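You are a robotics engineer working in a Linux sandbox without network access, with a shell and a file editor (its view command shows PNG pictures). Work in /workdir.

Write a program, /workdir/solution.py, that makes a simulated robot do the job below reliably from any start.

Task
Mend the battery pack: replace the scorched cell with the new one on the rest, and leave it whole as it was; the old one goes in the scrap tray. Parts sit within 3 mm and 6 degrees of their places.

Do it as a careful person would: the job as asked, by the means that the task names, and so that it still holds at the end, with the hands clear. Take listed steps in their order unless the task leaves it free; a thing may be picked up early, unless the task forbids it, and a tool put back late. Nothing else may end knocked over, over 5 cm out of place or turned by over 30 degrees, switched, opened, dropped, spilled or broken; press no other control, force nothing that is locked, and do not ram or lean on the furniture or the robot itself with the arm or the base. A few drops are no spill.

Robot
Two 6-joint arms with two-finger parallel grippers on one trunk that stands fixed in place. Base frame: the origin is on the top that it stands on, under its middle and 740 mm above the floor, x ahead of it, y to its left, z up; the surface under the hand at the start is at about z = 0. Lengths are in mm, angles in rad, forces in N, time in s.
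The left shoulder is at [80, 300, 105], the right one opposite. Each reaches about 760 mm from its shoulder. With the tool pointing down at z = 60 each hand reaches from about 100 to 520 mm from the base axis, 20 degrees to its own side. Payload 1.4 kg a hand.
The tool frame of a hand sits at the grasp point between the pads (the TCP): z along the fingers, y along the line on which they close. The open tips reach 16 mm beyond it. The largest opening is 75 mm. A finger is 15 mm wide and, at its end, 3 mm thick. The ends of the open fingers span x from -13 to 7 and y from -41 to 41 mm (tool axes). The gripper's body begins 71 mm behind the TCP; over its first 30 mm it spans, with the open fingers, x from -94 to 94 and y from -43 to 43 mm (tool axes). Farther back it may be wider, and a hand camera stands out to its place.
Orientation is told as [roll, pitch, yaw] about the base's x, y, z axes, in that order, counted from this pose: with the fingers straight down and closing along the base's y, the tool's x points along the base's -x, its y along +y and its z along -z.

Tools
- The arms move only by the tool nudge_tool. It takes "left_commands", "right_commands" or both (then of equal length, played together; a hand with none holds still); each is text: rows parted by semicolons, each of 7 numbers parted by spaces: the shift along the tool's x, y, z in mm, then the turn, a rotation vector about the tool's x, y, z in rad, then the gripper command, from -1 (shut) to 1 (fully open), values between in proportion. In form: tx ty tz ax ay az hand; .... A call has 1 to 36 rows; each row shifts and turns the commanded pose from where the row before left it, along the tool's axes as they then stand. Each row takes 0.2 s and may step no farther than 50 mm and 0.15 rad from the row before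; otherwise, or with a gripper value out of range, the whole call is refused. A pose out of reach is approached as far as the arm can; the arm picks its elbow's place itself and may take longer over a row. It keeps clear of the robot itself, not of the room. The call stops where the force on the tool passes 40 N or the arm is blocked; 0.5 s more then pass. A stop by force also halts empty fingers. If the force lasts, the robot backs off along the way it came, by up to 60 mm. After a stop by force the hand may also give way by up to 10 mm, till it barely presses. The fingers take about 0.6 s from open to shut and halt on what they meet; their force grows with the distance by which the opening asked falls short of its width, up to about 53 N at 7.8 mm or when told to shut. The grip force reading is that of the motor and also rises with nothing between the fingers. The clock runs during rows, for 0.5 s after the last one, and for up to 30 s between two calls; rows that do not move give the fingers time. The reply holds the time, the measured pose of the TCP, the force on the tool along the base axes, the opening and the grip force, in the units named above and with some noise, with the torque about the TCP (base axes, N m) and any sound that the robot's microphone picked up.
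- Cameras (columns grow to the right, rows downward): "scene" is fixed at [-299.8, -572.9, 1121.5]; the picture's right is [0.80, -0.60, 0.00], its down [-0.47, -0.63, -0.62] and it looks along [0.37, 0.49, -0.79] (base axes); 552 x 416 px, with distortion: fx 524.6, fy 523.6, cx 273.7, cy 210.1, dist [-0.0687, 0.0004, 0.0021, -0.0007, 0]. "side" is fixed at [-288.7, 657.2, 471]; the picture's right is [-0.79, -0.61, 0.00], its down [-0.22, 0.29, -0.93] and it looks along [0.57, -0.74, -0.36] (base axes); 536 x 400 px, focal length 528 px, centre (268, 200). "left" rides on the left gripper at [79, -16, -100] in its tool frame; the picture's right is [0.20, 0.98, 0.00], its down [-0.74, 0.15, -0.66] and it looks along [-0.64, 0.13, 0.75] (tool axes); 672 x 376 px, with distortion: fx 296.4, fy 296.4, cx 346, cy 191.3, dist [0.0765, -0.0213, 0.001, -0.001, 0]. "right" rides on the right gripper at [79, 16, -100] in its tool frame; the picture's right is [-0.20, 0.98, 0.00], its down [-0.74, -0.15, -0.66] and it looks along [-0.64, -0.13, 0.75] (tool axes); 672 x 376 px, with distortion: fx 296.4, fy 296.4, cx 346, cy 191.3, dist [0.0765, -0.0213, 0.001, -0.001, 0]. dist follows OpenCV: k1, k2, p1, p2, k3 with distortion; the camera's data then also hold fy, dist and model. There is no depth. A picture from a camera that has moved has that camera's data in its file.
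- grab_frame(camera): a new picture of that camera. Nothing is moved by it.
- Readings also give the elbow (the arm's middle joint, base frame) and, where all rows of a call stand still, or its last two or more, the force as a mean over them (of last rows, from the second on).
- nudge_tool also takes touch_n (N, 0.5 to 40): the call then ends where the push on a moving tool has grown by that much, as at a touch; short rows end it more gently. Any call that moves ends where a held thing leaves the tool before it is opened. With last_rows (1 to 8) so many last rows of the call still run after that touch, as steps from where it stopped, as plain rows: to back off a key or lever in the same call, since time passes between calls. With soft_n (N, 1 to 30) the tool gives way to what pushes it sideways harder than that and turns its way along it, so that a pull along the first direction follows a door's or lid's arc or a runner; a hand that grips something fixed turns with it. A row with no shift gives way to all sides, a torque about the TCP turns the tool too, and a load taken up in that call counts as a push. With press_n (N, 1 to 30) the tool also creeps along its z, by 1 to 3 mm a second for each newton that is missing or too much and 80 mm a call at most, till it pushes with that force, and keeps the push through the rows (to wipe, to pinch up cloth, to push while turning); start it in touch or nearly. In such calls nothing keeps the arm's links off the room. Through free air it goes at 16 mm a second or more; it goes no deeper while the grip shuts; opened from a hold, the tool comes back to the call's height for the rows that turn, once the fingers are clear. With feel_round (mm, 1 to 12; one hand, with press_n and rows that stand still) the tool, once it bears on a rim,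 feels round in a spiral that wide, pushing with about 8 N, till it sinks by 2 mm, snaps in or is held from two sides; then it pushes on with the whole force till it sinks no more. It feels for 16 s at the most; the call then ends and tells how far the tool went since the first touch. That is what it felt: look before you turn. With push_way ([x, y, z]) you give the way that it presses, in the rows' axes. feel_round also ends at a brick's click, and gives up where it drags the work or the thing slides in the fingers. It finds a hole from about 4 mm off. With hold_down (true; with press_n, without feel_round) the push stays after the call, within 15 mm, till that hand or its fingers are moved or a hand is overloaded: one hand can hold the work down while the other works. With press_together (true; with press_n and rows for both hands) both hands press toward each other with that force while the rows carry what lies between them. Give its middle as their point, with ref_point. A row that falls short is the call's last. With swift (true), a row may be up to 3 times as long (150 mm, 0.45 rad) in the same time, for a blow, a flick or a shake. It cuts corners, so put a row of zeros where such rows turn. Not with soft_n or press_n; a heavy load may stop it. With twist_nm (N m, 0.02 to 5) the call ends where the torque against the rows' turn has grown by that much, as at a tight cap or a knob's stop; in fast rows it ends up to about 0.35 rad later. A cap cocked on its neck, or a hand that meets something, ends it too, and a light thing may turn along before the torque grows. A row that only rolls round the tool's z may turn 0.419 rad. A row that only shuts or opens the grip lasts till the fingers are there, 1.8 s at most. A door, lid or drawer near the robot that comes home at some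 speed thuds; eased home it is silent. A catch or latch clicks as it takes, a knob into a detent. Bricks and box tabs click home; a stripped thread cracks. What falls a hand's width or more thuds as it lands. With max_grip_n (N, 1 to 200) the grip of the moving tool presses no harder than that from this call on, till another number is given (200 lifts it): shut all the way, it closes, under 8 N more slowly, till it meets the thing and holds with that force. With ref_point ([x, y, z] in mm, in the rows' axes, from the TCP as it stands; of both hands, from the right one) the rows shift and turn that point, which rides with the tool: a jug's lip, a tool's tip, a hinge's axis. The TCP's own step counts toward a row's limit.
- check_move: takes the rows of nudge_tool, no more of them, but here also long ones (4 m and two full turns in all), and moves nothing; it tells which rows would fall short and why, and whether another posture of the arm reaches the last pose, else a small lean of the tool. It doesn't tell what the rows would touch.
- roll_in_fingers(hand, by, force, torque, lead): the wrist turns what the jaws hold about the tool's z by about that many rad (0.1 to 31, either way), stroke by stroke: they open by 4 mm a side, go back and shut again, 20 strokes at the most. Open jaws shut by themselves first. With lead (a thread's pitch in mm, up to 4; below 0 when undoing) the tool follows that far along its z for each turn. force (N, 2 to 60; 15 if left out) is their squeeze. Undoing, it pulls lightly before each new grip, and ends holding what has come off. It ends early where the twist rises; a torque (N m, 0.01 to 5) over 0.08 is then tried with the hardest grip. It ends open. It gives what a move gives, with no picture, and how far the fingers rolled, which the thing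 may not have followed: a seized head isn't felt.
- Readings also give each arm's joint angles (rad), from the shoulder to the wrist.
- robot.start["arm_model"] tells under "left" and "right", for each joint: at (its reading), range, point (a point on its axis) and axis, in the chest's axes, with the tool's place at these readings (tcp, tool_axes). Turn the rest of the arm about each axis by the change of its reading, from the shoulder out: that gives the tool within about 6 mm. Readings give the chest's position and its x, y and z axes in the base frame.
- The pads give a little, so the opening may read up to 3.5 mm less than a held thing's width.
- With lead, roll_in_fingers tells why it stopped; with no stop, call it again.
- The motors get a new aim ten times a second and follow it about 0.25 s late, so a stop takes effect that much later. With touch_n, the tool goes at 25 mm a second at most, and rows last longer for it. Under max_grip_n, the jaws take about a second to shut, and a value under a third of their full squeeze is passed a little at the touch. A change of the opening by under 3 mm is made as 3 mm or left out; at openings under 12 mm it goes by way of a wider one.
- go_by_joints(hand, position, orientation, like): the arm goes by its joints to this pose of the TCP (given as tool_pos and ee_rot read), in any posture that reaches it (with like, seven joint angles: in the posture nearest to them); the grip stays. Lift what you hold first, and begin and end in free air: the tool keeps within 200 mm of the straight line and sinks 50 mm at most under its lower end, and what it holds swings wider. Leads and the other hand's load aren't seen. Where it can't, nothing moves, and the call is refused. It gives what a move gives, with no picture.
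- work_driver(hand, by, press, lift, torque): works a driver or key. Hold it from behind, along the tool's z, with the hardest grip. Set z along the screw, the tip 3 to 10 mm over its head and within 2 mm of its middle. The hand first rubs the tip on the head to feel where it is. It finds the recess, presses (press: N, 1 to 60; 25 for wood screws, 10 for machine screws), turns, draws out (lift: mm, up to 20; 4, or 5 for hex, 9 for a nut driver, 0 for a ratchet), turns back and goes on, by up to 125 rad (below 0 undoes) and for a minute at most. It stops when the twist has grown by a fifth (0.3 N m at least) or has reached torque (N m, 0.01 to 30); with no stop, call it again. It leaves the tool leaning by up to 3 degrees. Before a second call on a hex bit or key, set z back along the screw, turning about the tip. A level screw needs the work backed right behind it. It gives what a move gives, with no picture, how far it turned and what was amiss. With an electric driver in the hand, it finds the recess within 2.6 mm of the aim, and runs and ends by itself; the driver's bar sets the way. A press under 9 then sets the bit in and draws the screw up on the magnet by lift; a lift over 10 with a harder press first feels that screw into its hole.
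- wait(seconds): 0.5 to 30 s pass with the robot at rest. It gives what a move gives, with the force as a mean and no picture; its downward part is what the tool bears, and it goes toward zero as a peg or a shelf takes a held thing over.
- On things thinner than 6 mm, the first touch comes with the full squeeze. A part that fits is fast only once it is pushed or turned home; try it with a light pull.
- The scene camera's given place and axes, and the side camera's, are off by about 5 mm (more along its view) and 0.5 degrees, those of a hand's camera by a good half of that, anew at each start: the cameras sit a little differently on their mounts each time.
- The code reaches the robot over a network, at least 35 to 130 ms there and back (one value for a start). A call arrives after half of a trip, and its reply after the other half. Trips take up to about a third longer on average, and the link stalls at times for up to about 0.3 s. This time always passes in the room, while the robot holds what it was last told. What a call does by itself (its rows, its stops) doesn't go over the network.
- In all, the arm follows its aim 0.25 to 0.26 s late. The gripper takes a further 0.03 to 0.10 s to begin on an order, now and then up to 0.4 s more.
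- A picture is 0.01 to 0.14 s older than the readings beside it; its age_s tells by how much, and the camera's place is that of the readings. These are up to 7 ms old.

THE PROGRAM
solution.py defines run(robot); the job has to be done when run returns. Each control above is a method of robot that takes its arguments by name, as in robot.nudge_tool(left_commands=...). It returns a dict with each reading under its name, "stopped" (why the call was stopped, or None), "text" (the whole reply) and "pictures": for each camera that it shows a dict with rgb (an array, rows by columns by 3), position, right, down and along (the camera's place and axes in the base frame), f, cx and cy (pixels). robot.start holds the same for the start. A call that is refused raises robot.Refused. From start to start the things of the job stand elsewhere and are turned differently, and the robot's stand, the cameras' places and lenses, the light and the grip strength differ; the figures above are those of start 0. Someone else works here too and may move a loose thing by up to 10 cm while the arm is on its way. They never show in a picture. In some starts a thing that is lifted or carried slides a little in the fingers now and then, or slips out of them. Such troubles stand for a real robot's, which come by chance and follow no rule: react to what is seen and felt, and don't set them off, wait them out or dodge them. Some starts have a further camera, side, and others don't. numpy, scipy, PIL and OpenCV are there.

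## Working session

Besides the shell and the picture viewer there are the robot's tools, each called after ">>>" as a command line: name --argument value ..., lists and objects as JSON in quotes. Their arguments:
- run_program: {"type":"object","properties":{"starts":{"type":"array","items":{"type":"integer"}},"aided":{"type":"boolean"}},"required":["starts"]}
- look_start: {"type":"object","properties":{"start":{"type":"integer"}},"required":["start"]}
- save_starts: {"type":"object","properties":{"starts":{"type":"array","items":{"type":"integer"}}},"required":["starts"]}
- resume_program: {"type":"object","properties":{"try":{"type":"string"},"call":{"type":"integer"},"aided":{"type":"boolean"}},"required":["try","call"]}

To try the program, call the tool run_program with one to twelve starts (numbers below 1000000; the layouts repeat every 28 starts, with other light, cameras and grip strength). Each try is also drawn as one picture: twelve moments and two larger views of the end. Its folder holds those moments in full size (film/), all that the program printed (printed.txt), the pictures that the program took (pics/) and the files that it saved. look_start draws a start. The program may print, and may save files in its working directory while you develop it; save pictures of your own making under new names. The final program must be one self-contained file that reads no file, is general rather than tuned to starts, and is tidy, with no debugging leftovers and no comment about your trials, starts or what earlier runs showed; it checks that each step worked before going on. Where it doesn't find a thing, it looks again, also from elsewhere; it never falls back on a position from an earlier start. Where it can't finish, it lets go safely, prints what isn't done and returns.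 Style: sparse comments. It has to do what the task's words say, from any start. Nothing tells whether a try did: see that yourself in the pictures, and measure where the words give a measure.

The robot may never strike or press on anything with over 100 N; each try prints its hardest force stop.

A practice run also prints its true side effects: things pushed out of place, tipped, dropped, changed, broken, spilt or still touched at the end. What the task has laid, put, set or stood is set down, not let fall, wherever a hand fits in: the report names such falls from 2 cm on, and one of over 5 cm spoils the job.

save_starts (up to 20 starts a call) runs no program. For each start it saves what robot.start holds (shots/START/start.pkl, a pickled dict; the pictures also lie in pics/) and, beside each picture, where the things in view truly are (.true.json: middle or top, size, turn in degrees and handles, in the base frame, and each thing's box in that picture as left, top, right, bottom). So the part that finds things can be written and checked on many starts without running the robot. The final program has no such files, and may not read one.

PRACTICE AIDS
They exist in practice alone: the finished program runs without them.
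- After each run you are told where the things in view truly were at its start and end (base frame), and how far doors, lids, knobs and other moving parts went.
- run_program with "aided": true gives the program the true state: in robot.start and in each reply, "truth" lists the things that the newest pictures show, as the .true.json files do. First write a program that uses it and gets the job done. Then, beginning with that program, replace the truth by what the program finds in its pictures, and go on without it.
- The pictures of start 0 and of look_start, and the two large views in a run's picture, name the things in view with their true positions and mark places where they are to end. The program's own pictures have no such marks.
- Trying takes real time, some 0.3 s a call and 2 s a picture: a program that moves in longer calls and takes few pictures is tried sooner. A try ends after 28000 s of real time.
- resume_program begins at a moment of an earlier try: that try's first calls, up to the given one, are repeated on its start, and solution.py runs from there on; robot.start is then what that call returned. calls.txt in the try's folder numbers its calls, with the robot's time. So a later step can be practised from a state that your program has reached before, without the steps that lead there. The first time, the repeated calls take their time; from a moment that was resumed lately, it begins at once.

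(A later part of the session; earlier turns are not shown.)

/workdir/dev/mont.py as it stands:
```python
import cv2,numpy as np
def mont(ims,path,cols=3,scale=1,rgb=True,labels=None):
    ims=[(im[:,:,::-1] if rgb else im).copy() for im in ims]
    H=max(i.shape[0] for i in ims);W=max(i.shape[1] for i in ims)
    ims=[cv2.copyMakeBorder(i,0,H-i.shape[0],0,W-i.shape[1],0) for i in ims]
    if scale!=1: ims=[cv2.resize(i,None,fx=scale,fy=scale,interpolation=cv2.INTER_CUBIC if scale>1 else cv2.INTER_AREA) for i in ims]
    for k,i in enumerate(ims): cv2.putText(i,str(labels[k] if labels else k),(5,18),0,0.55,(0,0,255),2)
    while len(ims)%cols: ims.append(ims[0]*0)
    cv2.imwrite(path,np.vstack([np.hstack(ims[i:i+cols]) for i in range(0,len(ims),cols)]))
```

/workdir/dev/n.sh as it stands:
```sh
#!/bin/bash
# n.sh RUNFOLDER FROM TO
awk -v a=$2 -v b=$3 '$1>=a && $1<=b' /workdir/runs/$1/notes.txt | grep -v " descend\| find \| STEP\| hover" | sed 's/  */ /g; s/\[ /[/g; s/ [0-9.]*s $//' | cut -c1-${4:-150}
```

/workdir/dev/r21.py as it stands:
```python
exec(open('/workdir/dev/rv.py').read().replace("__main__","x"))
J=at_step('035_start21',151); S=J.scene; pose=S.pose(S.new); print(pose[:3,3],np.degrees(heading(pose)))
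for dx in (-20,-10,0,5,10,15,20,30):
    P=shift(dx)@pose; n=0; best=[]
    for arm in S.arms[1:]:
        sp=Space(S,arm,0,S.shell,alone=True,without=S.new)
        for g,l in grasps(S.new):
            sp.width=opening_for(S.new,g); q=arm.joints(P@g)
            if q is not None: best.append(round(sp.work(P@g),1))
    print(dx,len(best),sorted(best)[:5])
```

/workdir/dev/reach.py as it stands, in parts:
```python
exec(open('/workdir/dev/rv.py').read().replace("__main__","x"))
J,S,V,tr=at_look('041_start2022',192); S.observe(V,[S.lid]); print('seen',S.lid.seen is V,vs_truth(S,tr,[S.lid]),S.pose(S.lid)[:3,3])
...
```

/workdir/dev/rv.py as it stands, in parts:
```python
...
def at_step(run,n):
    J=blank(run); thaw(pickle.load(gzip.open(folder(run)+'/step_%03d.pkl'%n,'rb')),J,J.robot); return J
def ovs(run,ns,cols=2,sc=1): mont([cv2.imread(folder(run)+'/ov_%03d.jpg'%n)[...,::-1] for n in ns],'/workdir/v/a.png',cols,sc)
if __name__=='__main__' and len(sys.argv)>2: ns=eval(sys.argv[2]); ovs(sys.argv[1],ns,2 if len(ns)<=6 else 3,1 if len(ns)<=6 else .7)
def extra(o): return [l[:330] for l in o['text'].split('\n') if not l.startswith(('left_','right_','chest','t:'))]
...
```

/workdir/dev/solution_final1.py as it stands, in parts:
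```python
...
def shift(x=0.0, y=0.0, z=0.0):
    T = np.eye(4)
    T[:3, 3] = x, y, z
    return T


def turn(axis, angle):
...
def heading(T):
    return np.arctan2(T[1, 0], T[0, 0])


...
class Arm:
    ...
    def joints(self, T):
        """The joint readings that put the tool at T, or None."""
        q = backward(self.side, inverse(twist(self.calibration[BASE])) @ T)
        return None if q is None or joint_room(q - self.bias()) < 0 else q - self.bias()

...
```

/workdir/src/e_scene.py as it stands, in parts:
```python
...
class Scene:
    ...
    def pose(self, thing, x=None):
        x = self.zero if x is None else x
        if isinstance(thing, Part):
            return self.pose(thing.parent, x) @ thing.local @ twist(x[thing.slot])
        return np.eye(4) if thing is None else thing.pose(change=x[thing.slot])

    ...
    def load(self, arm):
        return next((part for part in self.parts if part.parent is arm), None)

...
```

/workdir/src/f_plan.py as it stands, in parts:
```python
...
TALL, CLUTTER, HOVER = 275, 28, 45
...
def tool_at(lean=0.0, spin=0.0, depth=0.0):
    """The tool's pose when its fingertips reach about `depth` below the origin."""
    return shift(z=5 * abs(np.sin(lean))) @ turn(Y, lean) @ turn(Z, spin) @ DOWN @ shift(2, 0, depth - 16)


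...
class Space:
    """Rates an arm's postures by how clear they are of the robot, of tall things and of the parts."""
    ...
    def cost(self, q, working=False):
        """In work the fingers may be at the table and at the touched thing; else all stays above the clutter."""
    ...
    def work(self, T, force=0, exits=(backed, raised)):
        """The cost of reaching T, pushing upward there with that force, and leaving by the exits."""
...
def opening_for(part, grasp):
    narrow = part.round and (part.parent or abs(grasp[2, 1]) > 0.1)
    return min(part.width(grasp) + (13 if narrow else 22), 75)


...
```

```bash
cd /workdir; cat src/e_scene.py | sed -n 1,401p
```

```text
# ---------------------------------------------------------------- keeping track of things

ON_TABLE = np.array([60, 60, 0.2, 1e-3, 1e-3, 0.5])
LAID = np.array([3, 3, 0.3, 2e-3, 2e-3, 0.05])
ASKEW = np.array([60, 60, 10, 0.15, 0.15, 0.5])
SEATED = np.array([0.2, 0.2, 0.2, 2e-3, 1e-3, 1e-3])
IN_HAND = np.array([0.6, 0.4, 0.6, 0.008, 0.014, 0.008])
SLID = np.array([3, 1, 6, 0.03, 0.12, 0.05])
SWELLING = 0.4
FINGER_EDGES = np.array([[(7, 2.45, 11), (7.1, 6.15, -11.3)], [(7.05, 5.8, -11.3), (6.8, 20.2, -45)],
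                         [(-35.3, 0, -25), (-13.9, 0, 5)]])
GAINS = np.diag([0, 0.9, 1.5, 1.2, 1.5, 1.5, 1.5, 0]) - 0.5
GAINS[HIDDEN], GAINS[:, TABLE], GAINS[TABLE], GAINS[:, HIDDEN] = 0.3, -1, 0, 0
GAINS[DARK, WHITE], GAINS[RED, BROWN] = 0, 0.6
CELL_SIZE, MAP_CORNER = 5, np.array([-150, -750])
MAP = np.moveaxis(np.mgrid[:220, :300, :1], 0, -1)[:, :, 0] * CELL_SIZE + [*MAP_CORNER, 0]


def on_map(layer, points):
    index = np.clip(np.round((points[..., :2] - MAP_CORNER) / CELL_SIZE).astype(int), 0, np.array(layer.shape) - 1)
    return layer[index[..., 0], index[..., 1]]


def distance_to(region):
    return ndimage.distance_transform_edt(~region) * CELL_SIZE if region.any() else np.full(region.shape, 1e3)


def paint(canvas, points, colour):
    """Fills the outline of points, given in the camera's axes, in a picture of half the size."""
    if (points[:, 2] > 10).any():
        cv2.fillConvexPoly(canvas, cv2.convexHull(np.int32(project(points) * 4)), int(colour), shift=3)


class Scene:
    """One Kalman filter over the poses of all parts and the calibrations of both arms."""

    def __init__(self, arms):
        self.arms = arms
        rests = [turn(X, a * np.pi / 2) for a in (0, 1, 2)] + [turn(Y, np.pi / 2)]
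        self.shell = Part('pack', SHELL, (YELLOW, WHITE, TEAL), depth=1.5, handle=LID_SEAT, weight=2.5)
        self.plug = Part('connector', PLUG)
        self.contents = Part('cells not yet told apart', CONTENTS)
        self.lid = Part('lid', LID, (WHITE, DARK), depth=1.5)
        self.clips = [Part('clip', CLIP, (YELLOW,), rests, depth=7) for _ in range(2)]
        self.cells = [Part('cell', cell_solids(TEAL)) for _ in range(3)]
        self.old = Part('scorched cell', cell_solids(BROWN), (BROWN,), play=(1, 1, 20, 60, 60, 1), weight=0.45)
        self.new = Part('new cell', cell_solids(TEAL), (TEAL,), play=(1, 1, 20, 60, 60, 1), weight=0.45)
        self.tray = Part('scrap tray', TRAY, (RED,), blur=3)
        self.parts = [self.shell, self.plug, self.contents, self.tray, *self.cells, self.old, self.new, self.lid,
                      *self.clips]
        size = 0
        for thing in arms + self.parts:
            thing.slot = slice(size, size + (30 if thing in arms else 6))
            size = thing.slot.stop
        self.zero = np.zeros(size)
        self.P = np.diag(np.r_[CALIBRATION_SPREAD, CALIBRATION_SPREAD, self.zero[60:]] ** 2)
        self.postures = {arm: arm.q for arm in arms}
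        for part, seat in zip([self.lid] + self.clips, [LID_SEAT] + CLIP_SEATS):
            part.parent, part.local, part.seat = self.shell, seat, seat
            self.P[part.slot, part.slot] = np.diag((SEATED * (3 if part in self.clips else 1)) ** 2)
        self.bare, self.ever_bare, self.bulky = (np.zeros(MAP.shape[:2], bool) for _ in range(3))
        self.from_tall = distance_to(self.bulky)
        self.plug_votes, self.tight, self.target, self.failed = 0, False, None, []

    def pose(self, thing, x=None):
        x = self.zero if x is None else x
        if isinstance(thing, Part):
            return self.pose(thing.parent, x) @ thing.local @ twist(x[thing.slot])
        return np.eye(4) if thing is None else thing.pose(change=x[thing.slot])

    def camera(self, view, x=None):
        arm, change = view.arm, (self.zero if x is None else x)[view.arm.slot]
        return arm.pose(view.q, view.gap, change) @ arm.mount @ twist((arm.calibration + change)[MOUNT])

    def known(self):
        return [part for part in self.parts if part.local is not None
                and not (isinstance(part.parent, Part) and part.parent.local is None)]

    def load(self, arm):
        return next((part for part in self.parts if part.parent is arm), None)

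    def root(self, part):
        return part.parent if isinstance(part.parent, Part) else part

    def carrier(self, part):
        return self.root(part).parent

    def shake(self, part, size):
        """Allows for the part having slid on the table by about `size` mm."""
        self.P = self.loosened(part, size * np.array([1, 1, 0, 0, 0, 0.01]), np.eye(4))

    def family(self, root):
        return [root] + [part for part in self.parts if part.parent is root]

    @contextlib.contextmanager
    def supposing(self, part, parent, local):
        before, part.parent, part.local = (part.parent, part.local), parent, local
        yield
        part.parent, part.local = before

    def loosened(self, part, spread, axes):
        """The covariance with the part's pose less sure by `spread`, given in those axes."""
        turned = np.kron(np.eye(2), self.pose(part)[:3, :3].T @ axes[:3, :3]) * spread
        P = self.P.copy()
        P[part.slot, part.slot] += turned @ turned.T
        return P

    def put(self, part, parent, local, spread):
        """Starts the part afresh at a pose in its parent, with a spread in the parent's axes."""
        part.parent, part.local, part.seen = parent, local, None
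        self.P[part.slot] = self.P[:, part.slot] = 0
        self.P = self.loosened(part, spread, self.pose(parent))

    def drop(self, part):
        part.dropped = True
        self.put(part, None, part.flat(self.pose(part)), ASKEW)

    def commit(self, x, P):
        for arm in self.arms:
            arm.calibration = arm.calibration + x[arm.slot]
        for part in self.known():
            part.local = part.local @ twist(x[part.slot])
        self.P = (P + P.T) / 2

    def age(self, arm, q):
        """Lets the posture-bound joint errors fade with the way that the arm has gone."""
        kept = 0.97 * np.exp(-norm(q - self.postures[arm]) / 0.6)
        self.postures[arm] = q
        rows = np.arange(len(self.zero))[arm.slot][DRIFT]
        arm.calibration[DRIFT] *= kept
        self.P[rows] *= kept
        self.P[:, rows] *= kept
        self.P[rows, rows] += (1 - kept ** 2) * CALIBRATION_SPREAD[DRIFT] ** 2

    def edges(self, view, parts, x):
        """Points on the parts' edges that should show as a change of colour: owner, place, normal, colours."""
        to_camera = inverse(self.camera(view, x))
        solids = [(part, solid, T, inverse(T)) for part in self.known() for T in [to_camera @ self.pose(part, x)]
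                  for solid in part.solids]
        colours = np.array([TABLE] + [solid.colour for _, solid, _, _ in solids])
        rows = []
        for i, (part, solid, T, back) in enumerate(solids):
            if part in parts:
                points, ways = solid.edges(back[:3, 3])
                rows.append(np.c_[apply(T, points), ways @ T[:3, :3].T, np.full(len(points), i + 1)])
        rows = np.vstack(rows)
        rows = rows[(rows[:, 2] > 15) & (view.colour_at(project(rows[:, :3])) != HIDDEN)
                    & (apply(inverse(to_camera), rows[:, :3])[:, 2] > 4)]
        normals = (project(rows[:, :3] + 0.1 * rows[:, 3:6]) - project(rows[:, :3]))[:, ::-1] * [1, -1]
        rows = np.c_[rows, normals / (norm(normals)[:, None] + 1e-12)]

        def beside(distance):
            ways = rays(project(rows[:, :3]) + np.reshape([-distance, distance], (2, 1, 1)) * rows[:, 7:])
            ways = ways.reshape(-1, 3).T
            depths = [solid.depths(back[:3, 3], back[:3, :3] @ ways) for _, solid, _, back in solids]
            return np.argmin([np.full(ways.shape[1], 1e9)] + depths, 0).reshape(2, -1).T

        met = beside(0.15)
        keep = (met == rows[:, 6:7]).any(1) & (colours[met[:, 0]] != colours[met[:, 1]])
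        rows, sides = rows[keep], colours[met[keep]]
        keep = ((colours[beside(2.0)] == sides) & (sides != HIDDEN)).all(1)
        owners = np.array([solids[int(i) - 1][0] for i in rows[keep, 6]], object)
        return owners, rows[keep, :3], rows[keep, 7:], sides[keep]

    def sensitivity(self, view, owners, points, normals, x):
        """How each edge point moves along its normal, in pixels, with the filter's state."""
        camera = self.camera(view, x)
        slope = np.c_[normals, -np.sum(normals * points[:, :2], 1) / points[:, 2]] * FOCUS / points[:, 2:]
        places = np.c_[apply(camera, points), np.ones(len(points))]
        levers = ((slope @ camera[:3, :3].T)[:, :, None] * places[:, None]).reshape(-1, 12)

        def motions(pose, slot):
            back = inverse(pose(x))
            return np.array([(pose(x + step) @ back - np.eye(4))[:3].ravel() / 1e-6
                             for step in np.eye(len(x))[slot] * 1e-6]).T

        J = np.zeros((len(points), len(x)))
        J[:, view.arm.slot] = -levers @ motions(lambda y: self.camera(view, y), view.arm.slot)
        for thing in self.arms + self.parts:
            moved = [part for part in self.parts if thing in (part, part.parent, self.carrier(part))] + [thing]
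            rows = np.array([owner in moved for owner in owners])
            if rows.any():
                J[rows, thing.slot] += levers[rows] @ motions(lambda y: self.pose(thing, y), thing.slot)
        return J

    def fit(self, view, edges, P, x=None, widest=14.0):
        """Fits the state to the picture's edges. Gives state, information and each part's share of found edges."""
        x = self.zero if x is None else x
        for remaining in range(5, -1, -1):
            owners, points, normals, sides = edges(x)
            if len(owners) < 10:
                return x, 0 * P, {}
            J = self.sensitivity(view, owners, points, normals, x)
            blur = np.array([getattr(owner, 'blur', 1.0) for owner in owners])
            spread = np.minimum(1.3 * np.sqrt(abs(np.sum(J @ P * J, 1))), widest)
            places, scores = view.crossings(project(points), normals, sides, int(2.5 * (spread + blur).max()))
            # The border between two colours may show a little to one side, alike all along.
            pairs = np.sort(sides) @ [8, 1]
            signs = (pairs[:, None] == np.unique(pairs)) * np.sign(np.diff(sides))
            step, moved = self.zero, 0 * blur
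            for narrowing in np.geomspace(1, 0.25, 7):
                scale = np.maximum(spread * narrowing, 0.7 * blur)[:, None]
                shares = scores * np.exp(-0.5 * ((places - moved[:, None]) / scale) ** 2)
                shares /= (shares.sum(1, keepdims=True) + 0.1) * (2 * scale) ** 2
                weights, pulls = shares.sum(1), np.sum(shares * places, 1)
                shared = signs / (weights @ abs(signs) + SWELLING ** -2)
                K = J.T - (J.T * weights) @ signs @ shared.T
                H = K * weights @ J
                step = np.linalg.solve(np.eye(len(x)) + P @ H, P @ (K @ pulls + H @ x)) - x
                moved = J @ step + shared @ ((pulls - weights * (J @ step)) @ signs)
            x = x + step
            if remaining == 0 or (spread.max() < 2.8 and abs(moved / blur).max() < 1.5):
                break
            widest = max(2.5, min(spread.max(), widest) / 2.5)
        found = ((abs(places - moved[:, None]) < 1.3 * blur[:, None]) & (scores > 0.2)).any(1)
        faint = (pairs == 8 * TABLE + DARK) & view.in_shadow(project(points)) | (pairs == 8 * DARK + BROWN)
        quality = {}
        for owner in {None, *owners}:
            rows = ((owners == owner) | (owner is None)) & (found | ~faint)
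            if rows.sum() >= 10:
                expected, met = (normals[r].T @ normals[r] + 1.5 * np.eye(2) for r in (rows, rows & found))
                quality[owner] = np.linalg.eigvals(np.linalg.solve(expected, met)).real.min()
        return x, H, quality

    def accept(self, view, fitted, P):
        x, H, quality = fitted
        P = np.linalg.solve(np.eye(len(x)) + P @ H, P)
        # The linear model is off in proportion to the angles that are still unknown.
        self.commit(x, P + np.diag(P.diagonal()) * 2 * P.diagonal()[view.arm.slot][OFFSETS].max())
        for part in self.parts:
            if quality.get(part, 0) > 0.45:
                part.seen = view
                if part.parent is self.shell:
                    self.shell.seen = view

    def finger_edges(self, view, x):
        to_camera = inverse(self.camera(view, x)) @ view.arm.pose(view.q, view.gap, x[view.arm.slot])
        lines = FINGER_EDGES[:3 if view.width > 20 else 2] + [0, view.width / 2, 0]
        lines = apply(to_camera, np.vstack([lines, lines[:, ::-1] * [1, -1, 1]]))
        points = np.linspace(lines[:, 0], lines[:, 1], 12)[1:-1].reshape(-1, 3)
        normals = np.tile(np.diff(project(lines), axis=1)[:, 0, ::-1] * [1, -1], (10, 1))
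        normals /= norm(normals)[:, None]
        behind = view.colour_at(project(points) + 14 * normals)
        keep = (behind == TABLE) | (behind == WHITE)
        return np.full(keep.sum(), view.arm), points[keep], normals[keep], np.c_[0 * behind + DARK, behind][keep]

    def prepare(self, view):
        """Checks the camera's mount against the empty fingers, then blanks out both arms."""
        arm = view.arm
        if not self.load(arm):
            fitted = self.fit(view, lambda x: self.finger_edges(view, x), self.P)
            if fitted[2].get(None, 0) > 0.6:
                self.accept(view, fitted, self.P)
        balls = arm.other.spheres()[0]
        balls[:, :3] = apply(inverse(self.camera(view)), balls[:, :3])
        tips = [inverse(arm.mount @ twist(change))[:3, 3] for change in (arm.calibration[MOUNT], np.zeros(6))]
        view.hide(balls, project(tips[0]) - project(tips[1]))

    def guesses(self, view, root):
        """Poses on the table at which the thing covers a blob of its colours well, the best first."""
        camera = self.camera(view)
        to_camera, colours = inverse(camera), view.colours[::2, ::2].copy()
        colours[(colours == TABLE) & ndimage.binary_dilation((colours != TABLE) & (colours != HIDDEN))] = HIDDEN
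        shapes = [(part, solid.colour, solid.hull if part is root else apply(part.local, solid.hull))
                  for part in self.family(root) for solid in part.solids]
        for part in set(self.known()) - set(self.family(root)):
            for solid in part.solids:
                if solid.colour in root.marks:
                    paint(colours, apply(to_camera @ self.pose(part), solid.hull), HIDDEN)
        radius = norm(root.hull).max()

        def score(T, share=False):
            canvas = np.zeros_like(colours)
            for _, colour, hull in shapes:
                paint(canvas, apply(to_camera @ T, hull), colour)
            gains = GAINS[canvas[canvas > 0], colours[canvas > 0]]
            return gains.sum() / (len(gains) + 10 if share else 1)

        def climb(best, T):
            for size in (16, 16, 8, 8, 4, 2):
                for step in (shift(size), shift(y=size), turn(Z, 0.7 * size / radius)):
                    for move in (step, inverse(step)):
                        upright = shift(*T[:3, 3]) @ turn(Z, heading(T))
                        moved = upright @ move @ inverse(upright) @ T
                        best, T = max((best, T), (score(moved), moved), key=lambda option: option[0])
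            return best, T

        blobs = []
        for colour in root.marks:
            _, _, stats, centres = cv2.connectedComponentsWithStats(np.uint8(colours == colour))
            for area, centre in zip(stats[1:, 4], centres[1:]):
                way = camera[:3, :3] @ rays(2 * centre)
                area *= (2 * (camera[2, 3] - 15) / way[2] / FOCUS) ** 2
                if way[2] < -0.25 and 120 < area < 6 * radius ** 2:
                    blobs.append((area * GAINS[colour, colour], colour, way))
        turns = np.arange(-np.pi, np.pi, min(0.4, 12 / radius))
        if root.local is not None and radius > 50:
            turns = heading(root.local) + turns[abs(turns) < np.pi / 2]
        found, rests = [], [root.resting(rest) for rest in root.rests]
        rests += [raised(rest, height) for rest in rests for height in (12, 24) if root.dropped]
        for rest, (_, colour, way) in itertools.product(rests, sorted(blobs, key=lambda b: -b[0])[:5]):
            options = []
            for part in {part for part, shade, _ in shapes if shade == colour}:
                anchor = np.vstack([hull for p, shade, hull in shapes if p is part and shade == colour]).mean(0)
                for angle in turns:
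                    T = turn(Z, angle) @ rest
                    point = apply(T, anchor)
                    T = shift(*(camera[:3, 3] + way * (point[2] - camera[2, 3]) / way[2] - point)) @ T
                    options.append((score(T), T))
            found += [climb(*option) for option in sorted(options, key=lambda option: -option[0])[:2]]
        found = [(score(T, True), T) for _, T in sorted(found, key=lambda option: -option[0])[:4]]
        return [option for option in found if option[0] > 0.15]

    def track(self, view, root, insist):
        """Follows a thing and what sits in it; if it has moved and is wanted, finds it anew."""
        def edges(x):
            return self.edges(view, self.family(root), x)

        def attempt(P, x=None):
            fitted = self.fit(view, edges, P, x)
            if fitted[2].get(None, 0) > 0.55:
                self.accept(view, fitted, P)
                return True

        def starts():
            lying = ASKEW if root.dropped else ON_TABLE * root.play
            if before is not None:
                yield before, SLID if root.parent else lying
            # Past a held part, one stretch of the pack looks much like another.
            if root.parent is None and not (root is self.shell and self.load(view.arm)):
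                root.local = before
                yield from ((T, lying) for _, T in self.guesses(view, root))

        before, sure = root.local, self.P.copy()
        if before is not None and attempt(sure) or not insist:
            return
        for start, spread in starts():
            self.put(root, root.parent, start, spread)
            x, H, quality = fitted = self.fit(view, edges, self.P, widest=9)
            if quality.get(None, 0) > 0.62:
                if before is not None:
                    change = x.copy()
                    change[root.slot] = offset(before, start @ twist(x[root.slot]))
                    x = np.linalg.solve(np.eye(len(x)) + sure @ H, sure @ H @ change)
                    root.local = before
                    if change @ H @ (change - x) < 50 and attempt(sure, x):
                        return
                root.local = start
                return self.accept(view, fitted, self.P)
        root.local, self.P = before, sure

    def observe(self, view, wanted=()):
        """Takes in a picture that has just been taken."""
        self.age(view.arm, view.q)
        self.prepare(view)
        if self.load(view.arm):
            self.P = self.loosened(self.load(view.arm), IN_HAND / 4, view.arm.pose())
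        for part in sorted(self.parts, key=lambda part: part.parent is not view.arm):
            if not isinstance(part.parent, Part) and (part in wanted or part.local is not None):
                self.track(view, part, part in wanted or part.parent is view.arm)
        if self.shell.seen is view and self.plug.local is None:
            self.seek_plug(view)

    def shares(self, view, xs, ys, z):
        """The share of each colour in a level patch, given in the pack's frame."""
        points = apply(inverse(self.camera(view)) @ self.pose(self.shell), list(itertools.product(xs, ys, [z])))
        return np.bincount(view.colour_at(project(points)), minlength=HIDDEN + 1) / len(points)

    def seek_plug(self, view):
        """The connector is on that side of the pack which shows its contacts rather than bare table."""
        sides = self.shares(view, range(-15, 16), (23, 26), 9) - self.shares(view, range(-15, 16), (-23, -26), 9)
        self.plug_votes += 2 * sides[YELLOW] - sides[TABLE]
        if abs(self.plug_votes) > 2:
            self.put(self.plug, self.shell, turn(Z, np.pi * (self.plug_votes < 0)), SEATED)

    def chart(self, view):
        """Notes where the view shows bare table, and where something large."""
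        camera = self.camera(view)
        points = apply(inverse(camera), MAP)
        steepness = camera[2, 3] / norm(points)
        colours = np.where((points[..., 2] > 30) & (steepness > 0.3), view.colour_at(project(points)), HIDDEN)
        patches, _ = ndimage.label(ndimage.binary_opening(colours == TABLE, np.ones((3, 3))))
        bare = (patches > 0) & (np.bincount(patches.ravel())[patches] > 300)
        taken = ndimage.binary_opening(~bare & (colours != HIDDEN), np.ones((2, 2)))
        self.bare = self.bare & ~(taken & (steepness > 0.65)) | bare
        self.ever_bare |= bare
        pale = taken & (colours != RED) & (colours != BROWN)
        self.bulky |= (distance_to(distance_to(~pale) > 45) < 65) & pale
        tall = self.bulky & ~self.ever_bare & (self.distances(self.known()) > 40)
        self.from_tall = distance_to(tall) - distance_to(~tall)

    def distances(self, parts):
        """The map of distances to those of the parts that are not carried."""
        covered = np.zeros(MAP.shape[:2], np.uint8)
        for part in parts:
            if not self.carrier(part):
                corners = (apply(self.pose(part), part.hull)[:, :2] - MAP_CORNER) / CELL_SIZE
                cv2.fillConvexPoly(covered, cv2.convexHull(np.int32(np.round(corners[:, ::-1]))), 1)
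        return distance_to(covered > 0)
```

```bash
cd /workdir; sed -i "s/'035_start21',151/'035_start21',149/" dev/r21.py; python3 dev/r21.py 2>&1 | tail -12; cat dev/tail.py | head -150; python3 - <<'E'
import json,glob
for s in range(28):
    f=glob.glob('/workdir/shots/%d/pics/*scene*.true.json'%s) or glob.glob('/workdir/shots/%d/*scene*.true.json'%s)
    if not f: print(s,'none'); continue
    T=json.load(open(f[0])); T=T if isinstance(T,list) else T.get('things',T)
    print(s,[(t['name'],[round(v) for v in t.get('centre',t.get('top',[0]))[:2]],t.get('yaw')) for t in T if t['name'] in('cell','scrap tray','battery lid')])
E
```

```text
[ 651.04 -148.34    6.83] -142.81196576093615
-20 6 [np.float64(4.5), inf, inf, inf, inf]
-10 4 [np.float64(5.0), inf, inf, inf]
0 3 [np.float64(5.9), inf, inf]
5 3 [np.float64(6.1), inf, inf]
10 3 [inf, inf, inf]
15 3 [inf, inf, inf]
20 3 [inf, inf, inf]
30 1 [inf]


# ======== debug tail
import gzip, pickle, time, copy, glob, traceback, io
RESUME = None
SLIPS = False
class Spy:
    def __init__(s, robot): s.r = robot; s.start = robot.start; s.Refused = robot.Refused; s.n = 0; s.t = 0; s.log = []; s.truth = None
    def __getattr__(s, k):
        if k.startswith('__') or k == 'r': raise AttributeError(k)
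        def call(**kw):
            s.n += 1; out = getattr(s.r, k)(**kw); s.t = out.get('t', s.t)
            if out.get('truth'): s.truth = out['truth']
            if out.get('stopped') or out.get('heard') or 'out of reach' in out['text']: note('  !', k, out.get('stopped'), out.get('heard'), 'REACH' * ('out of reach' in out['text']))
            s.log.append((s.n, k, kw, {a: b for a, b in out.items() if a not in ('pictures',)}))
            if k == 'grab_frame': s.pic = out['pictures'][kw['camera']]
            return out
        return call
NOTES = []
def note(*a): NOTES.append('%3d %5.1f ' % (SPY.n, SPY.t) + ' '.join(str(x) for x in a))
def freeze(job):
    class P(pickle.Pickler):
        def persistent_id(s, o): return 'robot' if isinstance(o, Spy) else ('view' if isinstance(o, View) else None)
        def reducer_override(s, o):
            return (str, ('CLASS' + o.__name__,)) if False else NotImplemented
    def plain(o, memo):
        if id(o) in memo: return ('ref', memo[id(o)])
        if isinstance(o, (Spy, View)): return ('x', type(o).__name__)
        if isinstance(o, (Job, Scene, Arm, Part)):
            memo[id(o)] = k = len(memo); return ('obj', k, type(o).__name__, {a: plain(b, memo) for a, b in vars(o).items() if a not in ('solids', 'hull', 'rests', 'marks', 'play', 'blur', 'depth', 'handle')})
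        if isinstance(o, (list, set, tuple)): return (type(o).__name__, [plain(x, memo) for x in o])
        if isinstance(o, dict): return ('dict', [(plain(a, memo), plain(b, memo)) for a, b in o.items()])
        return ('v', copy.deepcopy(o))
    return plain(job, {})
def thaw(data, job, robot):
    objs = {}; arms = iter(job.arms); sc = job.scene
    def which(name, d):
        if name == 'Job': return job
        if name == 'Scene': return sc
        if name == 'Arm': return job.arms[d['name'][1] == 'right']
        return next(p for p in sc.parts if p.slot == d['slot'][1])
    def un(t):
        if t[0] == 'ref': return objs[t[1]]
        if t[0] == 'x': return robot if t[1] == 'Spy' else 'view'
        if t[0] == 'obj':
            objs[t[1]] = o = which(t[2], t[3])
            for a, b in t[3].items(): setattr(o, a, un(b))
            return o
        if t[0] in ('list', 'set', 'tuple'): return {'list': list, 'set': set, 'tuple': tuple}[t[0]](un(x) for x in t[1])
        if t[0] == 'dict': return {un(a): un(b) for a, b in t[1]}
        return t[1]
    return un(data)
def overlay(S, v, sc=1.3):
    im = cv2.resize((255 * np.clip(v.rgb / 255., 0, 1) ** 0.7).astype(np.uint8), None, fx=sc, fy=sc, interpolation=cv2.INTER_CUBIC)
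    o, p, n, sd = S.edges(v, S.known(), S.zero)
    if len(o):
        pl, s = v.crossings(project(p), n, sd, 4); ok = ((abs(pl) < 1.3) & (s > .2)).any(1)
        for u, k in zip(project(p), ok): cv2.circle(im, tuple(np.round(((u + .5) * sc - .5) * 8).astype(int)), 7, (0, 0, 255) if k else (255, 0, 255), -1, cv2.LINE_AA, 3)
    return im
def vs_truth(S, truth=None, only=None):
    out = []; truth = [t for t in truth or SPY.truth or [] if 'centre' in t]
    for p, name in [(S.lid, 'battery lid'), (S.clips[0], 'lid clip'), (S.clips[1], 'lid clip'), (S.old, 'scorched cell'), (S.new, 'cell'), (S.cells[0], 'cell')]:
        ts = [t for t in truth if t['name'] == name]
        if p in S.known() and ts and (only is None or p in only):
            T = S.pose(p); t = min(ts, key=lambda t: norm(T[:3, 3] - t['centre']))
            out.append('%s(%.0f,%.0f,%.0f|%.0f)' % (p.name[:3], *(T[:3, 3] - t['centre']), (np.degrees(heading(T)) - t['yaw'] + 90) % 180 - 90))
    return ' '.join(out)
def brief(x):
    if isinstance(x, (Part, Arm)): return x.name
    if isinstance(x, np.ndarray) and x.shape == (4, 4): return 'T(%.0f,%.0f,%.0f|%.0f,t%.0f)' % (*x[:3, 3], np.degrees(heading(x)), min(np.degrees(tilt(x)), 180 - np.degrees(tilt(x))))
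    if isinstance(x, (int, float)): return '%.4g' % x
    return '.'
def traced(cls, name, after=None):
    f = getattr(cls, name)
    def g(s, *a, **k):
        if not after: note(name, *map(brief, a))
        out = f(s, *a, **k)
        if after: after(s, out, *a)
        return out
    setattr(cls, name, g)
def instrument():
    for n in 'survey find inspect hover descend close_on release pick hold_down pull_out lay_down park lower press_in recover withdraw check_new_cell retrieve stand_up check_tray'.split():
        if hasattr(Job, n): traced(Job, n)
    traced(Job, 'misfit', lambda s, out, *a: note('  misfit', out.ravel().round(1)))
    traced(Arm, 'settle', lambda s, out, goal, *a: note('  settle', out, (s.pose() - goal)[:3, 3].round(1), np.degrees(offset(goal, s.pose())[3:]).round(1)))
    traced(Arm, 'push', lambda s, out, f, *a: note('  push', s.name[0], round(f), s.pose()[:3, 3].round(1), 'F', np.round(SPY.log[-1][3][s.name + '_force']), 'other z %.1f' % s.other.pose()[2, 3], np.round(SPY.log[-1][3][s.other.name + '_force'])))
    traced(Arm, 'grip', lambda s, out, o: note('  grip', s.name[0], round(o), s.width))
    look, step, accept = Job.look, Job.next_step, Scene.accept
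    Q = []
    def acc(s, view, fitted, P):
        if not any(isinstance(k, Arm) for k in fitted[2]): Q.append('%s %.2f' % ('+'.join(k.name[:4] for k in s.parts if k in fitted[2]), fitted[2].get(None, 0)))
        return accept(s, view, fitted, P)
    def look2(s, arm, wanted=(), pictures=None):
        n = SPY.n + (pictures is None)
        pictures = pictures or s.robot.grab_frame(camera=arm.name)['pictures']
        pickle.dump((freeze(s), arm.name, pictures[arm.name], SPY.truth), gzip.open('look_%03d.pkl' % n, 'wb', 1))
        S = s.scene; Q.clear(); root = S.root(wanted[0]) if wanted else S.shell; rel = lambda: inverse(arm.pose()) @ S.pose(root) if root.local is not None else np.eye(4)
        before = rel(); t = time.process_time(); v = look(s, arm, wanted, pictures); d = offset(before, rel())
        note('  look', arm.name[0], root.name, 'OK' if root.seen is v else 'MISS', d[:3].round(1), np.degrees(d[3:]).round(1), '; '.join(Q), '%.1fs' % (time.process_time() - t), vs_truth(S, None, [S.load(arm), root] + [S.lid if S.lid.parent is S.shell else S.cells[0]] * (root is S.shell)))
        if S.known():
            im = overlay(S, v); cv2.putText(im, '%d %s %s' % (n, root.name, 'OK' if root.seen is v else 'MISS'), (8, 22), 0, .7, (255, 255, 0), 2); cv2.imwrite('ov_%03d.jpg' % n, im[..., ::-1])
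        return v
    def step2(s):
        out = step(s); note('STEP', out and out[0]); pickle.dump(freeze(s), gzip.open('step_%03d.pkl' % SPY.n, 'wb', 1)); return out
    Job.look, Job.next_step, Scene.accept = look2, step2, acc
    init = Setback.__init__
    Setback.__init__ = lambda s, *a: (note('SETBACK', *a), init(s, *a))[1]
def work(self):
    setbacks = 0
    while (step := self.next_step()) and self.misses < 10 and setbacks < 40:
        self.attempt(*step); setbacks += self.misses > 0
    self.finish(); print('Not done: %s' % step[0] if step else 'The pack is mended.')
Job.work = work
def slip_hook():
    take, seen = Job.take, set()
    def take2(s, arm, part, local):
        take(s, arm, part, local); key = (id(part), s.scene.new in s.done)
        if key not in seen and part is not s.scene.shell:
            seen.add(key); note('LET FALL', part.name)
            if s.scene.pose(part)[2, 3] < 30: arm.line(raised(arm.pose(), 25), 12, free=False)
            arm.opening = min(arm.width + 14, 75); arm.send([], still=3); arm.opening = 0; arm.send([], still=4)
    Job.take = take2
def run(robot):
    global SPY
    if SLIPS: slip_hook()
    np.set_printoptions(precision=2, suppress=True, linewidth=200)
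    SPY = Spy(robot); instrument()
    try:
        if RESUME:
            folder, SPY.n = RESUME; SPY.start = pickle.load(open('/workdir/runs/%s/start.pkl' % folder, 'rb'))
            job = Job(SPY); thaw(pickle.load(gzip.open('/workdir/runs/%s/step_%03d.pkl' % RESUME, 'rb')), job, SPY)
            pickle.dump(SPY.start, open('start.pkl', 'wb')); job.work()
        else:
            pickle.dump(robot.start, open('start.pkl', 'wb')); Job(SPY).run()
    except Exception:
        print(traceback.format_exc()[-900:])
    finally:
        open('notes.txt', 'w').write('\n'.join(NOTES) + '\n'); pickle.dump(SPY.log, open('calls.pkl', 'wb'))
0 [('cell', [338, 193], 94.0), ('battery lid', [128, 0], -81.0), ('scrap tray', [300, -164], -54.0), ('scrap tray', [300, -164], -54.0)]
1 [('cell', [72, 129], 25.0), ('battery lid', [217, -20], -35.0), ('scrap tray', [286, -288], -125.0), ('scrap tray', [286, -288], -125.0)]
2 [('cell', [323, 219], 2.0), ('battery lid', [362, -137], -58.0), ('scrap tray', [391, -379], -93.0), ('scrap tray', [391, -379], -93.0)]
3 [('cell', [179, 66], -69.0), ('battery lid', [250, -128], -3.0), ('scrap tray', [494, -271], -65.0), ('scrap tray', [494, -271], -65.0)]
4 [('cell', [433, 94], 151.0), ('battery lid', [298, -147], -73.0), ('scrap tray', [333, -389], 152.0), ('scrap tray', [333, -389], 152.0)]
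5 [('cell', [561, 416], -73.0), ('battery lid', [377, 233], -178.0), ('scrap tray', [218, 37], -98.0), ('scrap tray', [218, 37], -98.0)]
6 [('cell', [236, 154], -81.0), ('battery lid', [243, -195], -87.0), ('scrap tray', [369, -66], 4.0), ('scrap tray', [369, -66], 4.0)]
7 [('cell', [617, 374], -77.0), ('battery lid', [374, 204], -173.0), ('scrap tray', [152, 39], 167.0), ('scrap tray', [152, 39], 167.0)]
8 [('cell', [435, 239], 60.0), ('battery lid', [460, 37], -89.0), ('scrap tray', [357, -220], 33.0), ('scrap tray', [357, -220], 33.0)]
9 [('cell', [166, -139], -74.0), ('battery lid', [353, -54], -47.0), ('scrap tray', [278, -229], -83.0), ('scrap tray', [278, -229], -83.0)]
10 [('cell', [324, 131], -133.0), ('battery lid', [302, -134], -119.0), ('scrap tray', [325, -386], -90.0), ('scrap tray', [325, -386], -90.0)]
11 [('cell', [189, 244], 92.0), ('battery lid', [409, 172], -66.0), ('scrap tray', [454, -89], -103.0), ('scrap tray', [454, -89], -103.0)]
12 [('cell', [518, 329], -139.0), ('battery lid', [411, -14], -119.0), ('scrap tray', [388, -283], -65.0), ('scrap tray', [388, -283], -65.0)]
13 [('cell', [440, 405], -48.0), ('battery lid', [372, 209], -170.0), ('scrap tray', [152, 71], -87.0), ('scrap tray', [152, 71], -87.0)]
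14 [('cell', [150, 136], 162.0), ('battery lid', [278, -110], -13.0), ('scrap tray', [473, -271], -24.0), ('scrap tray', [473, -271], -24.0)]
15 [('cell', [279, -13], 153.0), ('battery lid', [270, -229], -114.0), ('scrap tray', [354, -490], -106.0), ('scrap tray', [354, -490], -106.0)]
16 [('cell', [296, -38], 8.0), ('battery lid', [424, -178], -113.0), ('scrap tray', [211, -339], 111.0), ('scrap tray', [211, -339], 111.0)]
17 [('cell', [305, 143], -160.0), ('battery lid', [276, -155], -94.0), ('scrap tray', [286, -439], -115.0), ('scrap tray', [286, -439], -115.0)]
18 [('cell', [426, 155], -25.0), ('battery lid', [328, -127], -143.0), ('scrap tray', [353, -374], 31.0), ('scrap tray', [353, -374], 31.0)]
19 [('cell', [358, 389], 51.0), ('battery lid', [300, 162], -79.0), ('scrap tray', [172, 12], -155.0), ('scrap tray', [172, 12], -155.0)]
20 [('cell', [253, 189], 0.0), ('battery lid', [475, 85], -91.0), ('scrap tray', [236, -136], -137.0), ('scrap tray', [236, -136], -137.0)]
21 [('cell', [653, -138], -141.0), ('battery lid', [377, 64], 174.0), ('scrap tray', [350, -98], 155.0), ('scrap tray', [350, -98], 155.0)]
22 [('cell', [436, -311], -63.0), ('battery lid', [234, -312], -111.0), ('scrap tray', [405, -453], -178.0), ('scrap tray', [405, -453], -178.0)]
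23 [('cell', [409, 142], 110.0), ('battery lid', [298, -54], -157.0), ('scrap tray', [250, -239], 1.0), ('scrap tray', [250, -239], 1.0)]
24 [('cell', [360, -63], 176.0), ('battery lid', [162, -79], -80.0), ('scrap tray', [306, -298], 95.0), ('scrap tray', [306, -298], 95.0)]
25 [('cell', [288, 212], 111.0), ('battery lid', [194, -80], -52.0), ('scrap tray', [397, -297], -80.0), ('scrap tray', [397, -297], -80.0)]
26 [('cell', [508, 320], -29.0), ('battery lid', [183, -33], -60.0), ('scrap tray', [369, -202], 103.0), ('scrap tray', [369, -202], 103.0)]
27 [('cell', [366, 144], -49.0), ('battery lid', [419, -124], -93.0), ('scrap tray', [239, -152], -121.0), ('scrap tray', [239, -152], -121.0)]
```

```bash
cd /workdir; cat > dev/r21.py <<'E'
exec(open('/workdir/dev/rv.py').read().replace("__main__","x"))
J=at_step('035_start21',149); S=J.scene; pose=S.pose(S.new); print(pose[:3,3],np.degrees(heading(pose)))
arm=S.arms[1]; part=S.new
for dx in (0,10,20,30,40):
    P=shift(dx)@pose
    sp=Space(S,arm,0,S.shell,alone=True,without=S.new)
    rows=[]
    for lean in np.arange(-1.12,1.13,.14):
      for spin in (0,np.pi):
        for roll in (0,-.3,.3,-.5,.5):
          for off in (0,-14,14):
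            g=turn(X,roll)@shift(off)@tool_at(lean,spin,part.depth); sp.width=opening_for(part,g); T=P@g; q=arm.joints(T)
            if q is None: continue
            c=sp.cost(q,True)
            if c<50: rows.append((round(sp.work(T),1),round(c,1),round(lean,2),round(spin),roll,off,[round(sp.cost(arm.joints(l(T,HOVER))),1) for l in (backed,raised)]))
    print(dx,len(rows))
    for r in sorted(rows,key=lambda r:(r[0],r[1]))[:6]: print('   ',*r)
E
python3 dev/r21.py 2>&1 | sed 's/np.float64//g' | head -50
```

```text
[ 651.04 -148.34    6.83] -142.81196576093615
0 12
    3.9 1.8 0.42 3 0.5 14 [(0.9), (1.9)]
    4.3 1.8 0.56 3 0.5 -14 [(1.1), (1.8)]
    4.4 2.0 0.56 3 0.5 0 [(1.0), (1.7)]
    4.6 2.2 0.56 3 0.5 14 [(1.4), (1.4)]
    5.1 2.2 0.7 3 0.5 -14 [(1.5), (1.6)]
    5.7 2.9 0.56 3 0.3 14 [(2.2), (1.8)]
10 10
    4.5 1.9 0.56 3 0.5 -14 [(1.1), (2.1)]
    4.6 2.2 0.56 3 0.5 0 [(1.0), (1.8)]
    4.9 2.4 0.56 3 0.5 14 [(1.4), (1.6)]
    5.7 2.6 0.7 3 0.5 -14 [(1.7), (1.8)]
    6.3 3.1 0.7 3 0.5 0 [(2.1), (1.7)]
    6.5 3.4 0.56 3 0.3 14 [(2.2), (2.6)]
20 9
    5.0 2.3 0.56 3 0.5 0 [(1.2), (2.2)]
    5.1 2.4 0.56 3 0.5 14 [(1.4), (2.0)]
    6.1 2.8 0.7 3 0.5 -14 [(1.7), (2.2)]
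    6.4 3.1 0.7 3 0.5 0 [(2.1), (1.9)]
    7.9 3.9 0.7 3 0.3 -14 [(2.4), (3.3)]
    inf 2.0 0.56 3 0.5 -14 [(1.3), 1000]
30 6
    5.5 2.7 0.56 3 0.5 14 [(1.4), (2.2)]
    6.4 2.9 0.7 3 0.5 -14 [(1.7), (2.4)]
    7.0 3.5 0.7 3 0.5 0 [(2.2), (2.2)]
    inf 2.3 0.56 3 0.5 0 [(1.4), 1000]
    inf 3.9 0.7 3 0.3 -14 [(2.4), 1000]
    inf 4.2 0.56 3 0.3 14 [(2.2), 1000]
40 6
    5.8 2.7 0.56 3 0.5 14 [(1.4), (2.8)]
    6.5 3.1 0.7 3 0.5 -14 [(1.6), (2.7)]
    7.4 3.7 0.7 3 0.5 0 [(2.2), (2.6)]
    inf 2.7 0.56 3 0.5 0 [(1.6), 1000]
    inf 4.4 0.7 3 0.3 -14 [(2.5), 1000]
    inf 4.6 0.7 3 0.3 0 [(105.8), (4.5)]
```

```bash
cd /workdir; python3 - <<'E'
import json,glob
for s in (21,0,7):
    f=glob.glob('/workdir/shots/%d/pics/*scene*.true.json'%s)
    T=json.load(open(f[0])); T=T if isinstance(T,list) else T.get('things',T)
    for t in T: print(s,{k:v for k,v in t.items() if k!='box'})
E
dev/n.sh 035_start21 149 180 200 | head -50; python3 dev/rv.py 035_start21 "[153,155]"
```

```text
21 {'name': 'battery shell', 'centre': [376.0, 57.0, 8.0], 'size': [296.0, 47.0, 16.0], 'yaw': 174.0, 'tilt': 0, 'foot_top_z': [0.0, 16.0]}
21 {'name': 'cell', 'centre': [653.0, -138.0, 9.0], 'size': [65.0, 18.0, 18.0], 'yaw': -141.0, 'tilt': 0, 'foot_top_z': [0.0, 18.0]}
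21 {'name': 'battery lid', 'centre': [377.0, 64.0, 15.0], 'size': [296.0, 34.0, 19.0], 'yaw': 174.0, 'tilt': 0, 'foot_top_z': [6.0, 25.0]}
21 {'name': 'lid clip', 'centre': [480.0, 52.0, 15.0], 'size': [18.0, 41.0, 26.0], 'yaw': 174.0, 'tilt': 0, 'foot_top_z': [2.0, 28.0]}
21 {'name': 'lid clip', 'centre': [274.0, 75.0, 15.0], 'size': [18.0, 41.0, 26.0], 'yaw': 174.0, 'tilt': 0, 'foot_top_z': [2.0, 28.0]}
21 {'name': 'scrap tray', 'top': [350.0, -98.0, 4.0], 'size': [110.0, 80.0], 'yaw': 155.0}
21 {'name': 'leaflet', 'centre': [558.0, -295.0, 133.0], 'size': [420.0, 193.0, 265.0], 'yaw': 179.0, 'tilt': 0, 'foot_top_z': [0.0, 265.0]}
21 {'name': 'scrap tray', 'centre': [350.0, -98.0, 14.0], 'size': [120.0, 90.0, 28.0], 'yaw': 155.0, 'tilt': 0, 'foot_top_z': [0.0, 28.0]}
0 {'name': 'battery shell', 'centre': [135.0, 2.0, 8.0], 'size': [296.0, 47.0, 16.0], 'yaw': -81.0, 'tilt': 0, 'foot_top_z': [0.0, 16.0]}
0 {'name': 'cell', 'centre': [338.0, 193.0, 9.0], 'size': [65.0, 18.0, 18.0], 'yaw': 94.0, 'tilt': 0, 'foot_top_z': [0.0, 18.0]}
0 {'name': 'battery lid', 'centre': [128.0, 0.0, 15.0], 'size': [296.0, 34.0, 19.0], 'yaw': -81.0, 'tilt': 0, 'foot_top_z': [6.0, 25.0]}
0 {'name': 'lid clip', 'centre': [112.0, 103.0, 15.0], 'size': [18.0, 41.0, 26.0], 'yaw': -81.0, 'tilt': 0, 'foot_top_z': [2.0, 28.0]}
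0 {'name': 'lid clip', 'centre': [145.0, -102.0, 15.0], 'size': [18.0, 41.0, 26.0], 'yaw': -81.0, 'tilt': 0, 'foot_top_z': [2.0, 28.0]}
0 {'name': 'scrap tray', 'top': [300.0, -164.0, 4.0], 'size': [110.0, 80.0], 'yaw': -54.0}
0 {'name': 'rest', 'centre': [270.0, 260.0, 7.0], 'size': [80.0, 50.0, 14.0], 'yaw': -90.0, 'tilt': 0, 'foot_top_z': [0.0, 14.0]}
0 {'name': 'scrap tray', 'centre': [300.0, -164.0, 14.0], 'size': [120.0, 90.0, 28.0], 'yaw': -54.0, 'tilt': 0, 'foot_top_z': [0.0, 28.0]}
0 {'name': 'switch plate', 'centre': [350.0, 580.0, 16.0], 'size': [194.0, 34.0, 4.0], 'yaw': -90.0, 'tilt': 0, 'foot_top_z': [14.0, 18.0]}
0 {'name': 'leaflet', 'centre': [517.0, 4.0, 133.0], 'size': [420.0, 193.0, 265.0], 'yaw': -93.0, 'tilt': 0, 'foot_top_z': [0.0, 265.0]}
0 {'name': 'keycap board', 'centre': [265.0, 580.0, 7.0], 'size': [200.0, 250.0, 14.0], 'yaw': -90.0, 'tilt': 0, 'foot_top_z': [0.0, 14.0]}
0 {'name': 'red keycap', 'centre': [173.0, 522.0, 12.0], 'size': [18.0, 18.0, 12.0], 'yaw': -90.0, 'tilt': 0, 'foot_top_z': [6.0, 18.0]}
0 {'name': 'purple keycap', 'centre': [231.0, 580.0, 12.0], 'size': [18.0, 18.0, 12.0], 'yaw': -90.0, 'tilt': 0, 'foot_top_z': [6.0, 18.0]}
0 {'name': 'blue keycap', 'centre': [173.0, 580.0, 12.0], 'size': [18.0, 18.0, 12.0], 'yaw': -90.0, 'tilt': 0, 'foot_top_z': [6.0, 18.0]}
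0 {'name': 'green keycap', 'centre': [231.0, 638.0, 12.0], 'size': [18.0, 18.0, 12.0], 'yaw': -90.0, 'tilt': 0, 'foot_top_z': [6.0, 18.0]}
0 {'name': 'yellow keycap', 'centre': [173.0, 638.0, 12.0], 'size': [18.0, 18.0, 12.0], 'yaw': -90.0, 'tilt': 0, 'foot_top_z': [6.0, 18.0]}
7 {'name': 'battery shell', 'centre': [374.0, 198.0, 8.0], 'size': [296.0, 47.0, 16.0], 'yaw': -173.0, 'tilt': 0, 'foot_top_z': [0.0, 16.0]}
7 {'name': 'cell', 'centre': [617.0, 374.0, 9.0], 'size': [65.0, 18.0, 18.0], 'yaw': -77.0, 'tilt': 4, 'foot_top_z': [0.0, 19.0]}
7 {'name': 'battery lid', 'centre': [374.0, 204.0, 15.0], 'size': [296.0, 34.0, 19.0], 'yaw': -173.0, 'tilt': 0, 'foot_top_z': [6.0, 25.0]}
7 {'name': 'lid clip', 'centre': [477.0, 216.0, 15.0], 'size': [18.0, 41.0, 26.0], 'yaw': -173.0, 'tilt': 0, 'foot_top_z': [2.0, 28.0]}
7 {'name': 'lid clip', 'centre': [270.0, 192.0, 15.0], 'size': [18.0, 41.0, 26.0], 'yaw': -173.0, 'tilt': 0, 'foot_top_z': [2.0, 28.0]}
7 {'name': 'scrap tray', 'top': [152.0, 39.0, 4.0], 'size': [110.0, 80.0], 'yaw': 167.0}
7 {'name': 'rest', 'centre': [516.0, 346.0, 7.0], 'size': [80.0, 50.0, 14.0], 'yaw': -135.0, 'tilt': 0, 'foot_top_z': [0.0, 14.0]}
7 {'name': 'leaflet', 'centre': [533.0, -3.0, 133.0], 'size': [420.0, 193.0, 265.0], 'yaw': -138.0, 'tilt': 0, 'foot_top_z': [0.0, 265.0]}
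7 {'name': 'scrap tray', 'centre': [152.0, 39.0, 14.0], 'size': [120.0, 90.0, 28.0], 'yaw': 167.0, 'tilt': 0, 'foot_top_z': [0.0, 28.0]}
7 {'name': 'red keycap', 'centre': [633.0, 600.0, 12.0], 'size': [18.0, 18.0, 12.0], 'yaw': -135.0, 'tilt': 0, 'foot_top_z': [6.0, 18.0]}
149 351.9 look l scorched cell MISS [-0.2 1.4 1.4] [0.3 0.2 -0.1] pack+conn+cell 0.73; scra 0.93 0.4s sco(-5,3,-0|-0)
149 351.9 pick new cell pack .
151 363.1 close_on right new cell T(8,-3,11|10,t36) 30
153 368.1 look r new cell OK [0.8 -1.2 -1.8] [-0.1 0.4 0.8] new 0.86 0.2s new(-2,-10,-2|-1)
155 371.0 look r new cell OK [-0.1 0.2 0.7] [0. 0.6 0.1] new 0.89 0.2s new(-2,-10,-2|-1)
158 374.5 settle True [0.2 -0.1 2.8] [0.5 0.3 -0.2]
162 379.7 settle False [-1.2 2. 2.4] [0.1 -0.1 -0.2]
163 381.7 grip r 0 16.7
164 383.8 park new cell pack .
164 383.8 lay_down right . T(415,30,9|173,t0)
166 388.7 look r new cell MISS [-0. 0. 0.] [0. -0. -0.] scra 0.83 0.2s new(2,-2,2|-2)
170 394.5 settle True [1.3 -0.1 -3.9] [-0.2 0.1 0.3]
171 396.6 release right . T(416,30,9|172,t0) .
172 398.0 grip r 31 30.7
174 400.3 look r new cell OK [-1.1 1.4 -0.2] [-0. 0. 0.] scra 0.87; new 0.90 0.3s new(2,-1,-0|-1)
174 400.3 pick new cell pack .
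175 405.3 close_on left new cell T(4,-0,12|-0,t8) 39.8
177 409.4 look l new cell OK [3.4 0.6 -0.7] [0.1 -0.4 0.1] scra 1.00; scor 0.85; new 0.88 0.3s new(0,-0,-0|-1)
179 412.2 look l new cell OK [-0.8 0.1 0.4] [0.1 0.2 0. ] scra 1.00; new 0.93 0.2s new(1,-0,-0|-1)
```

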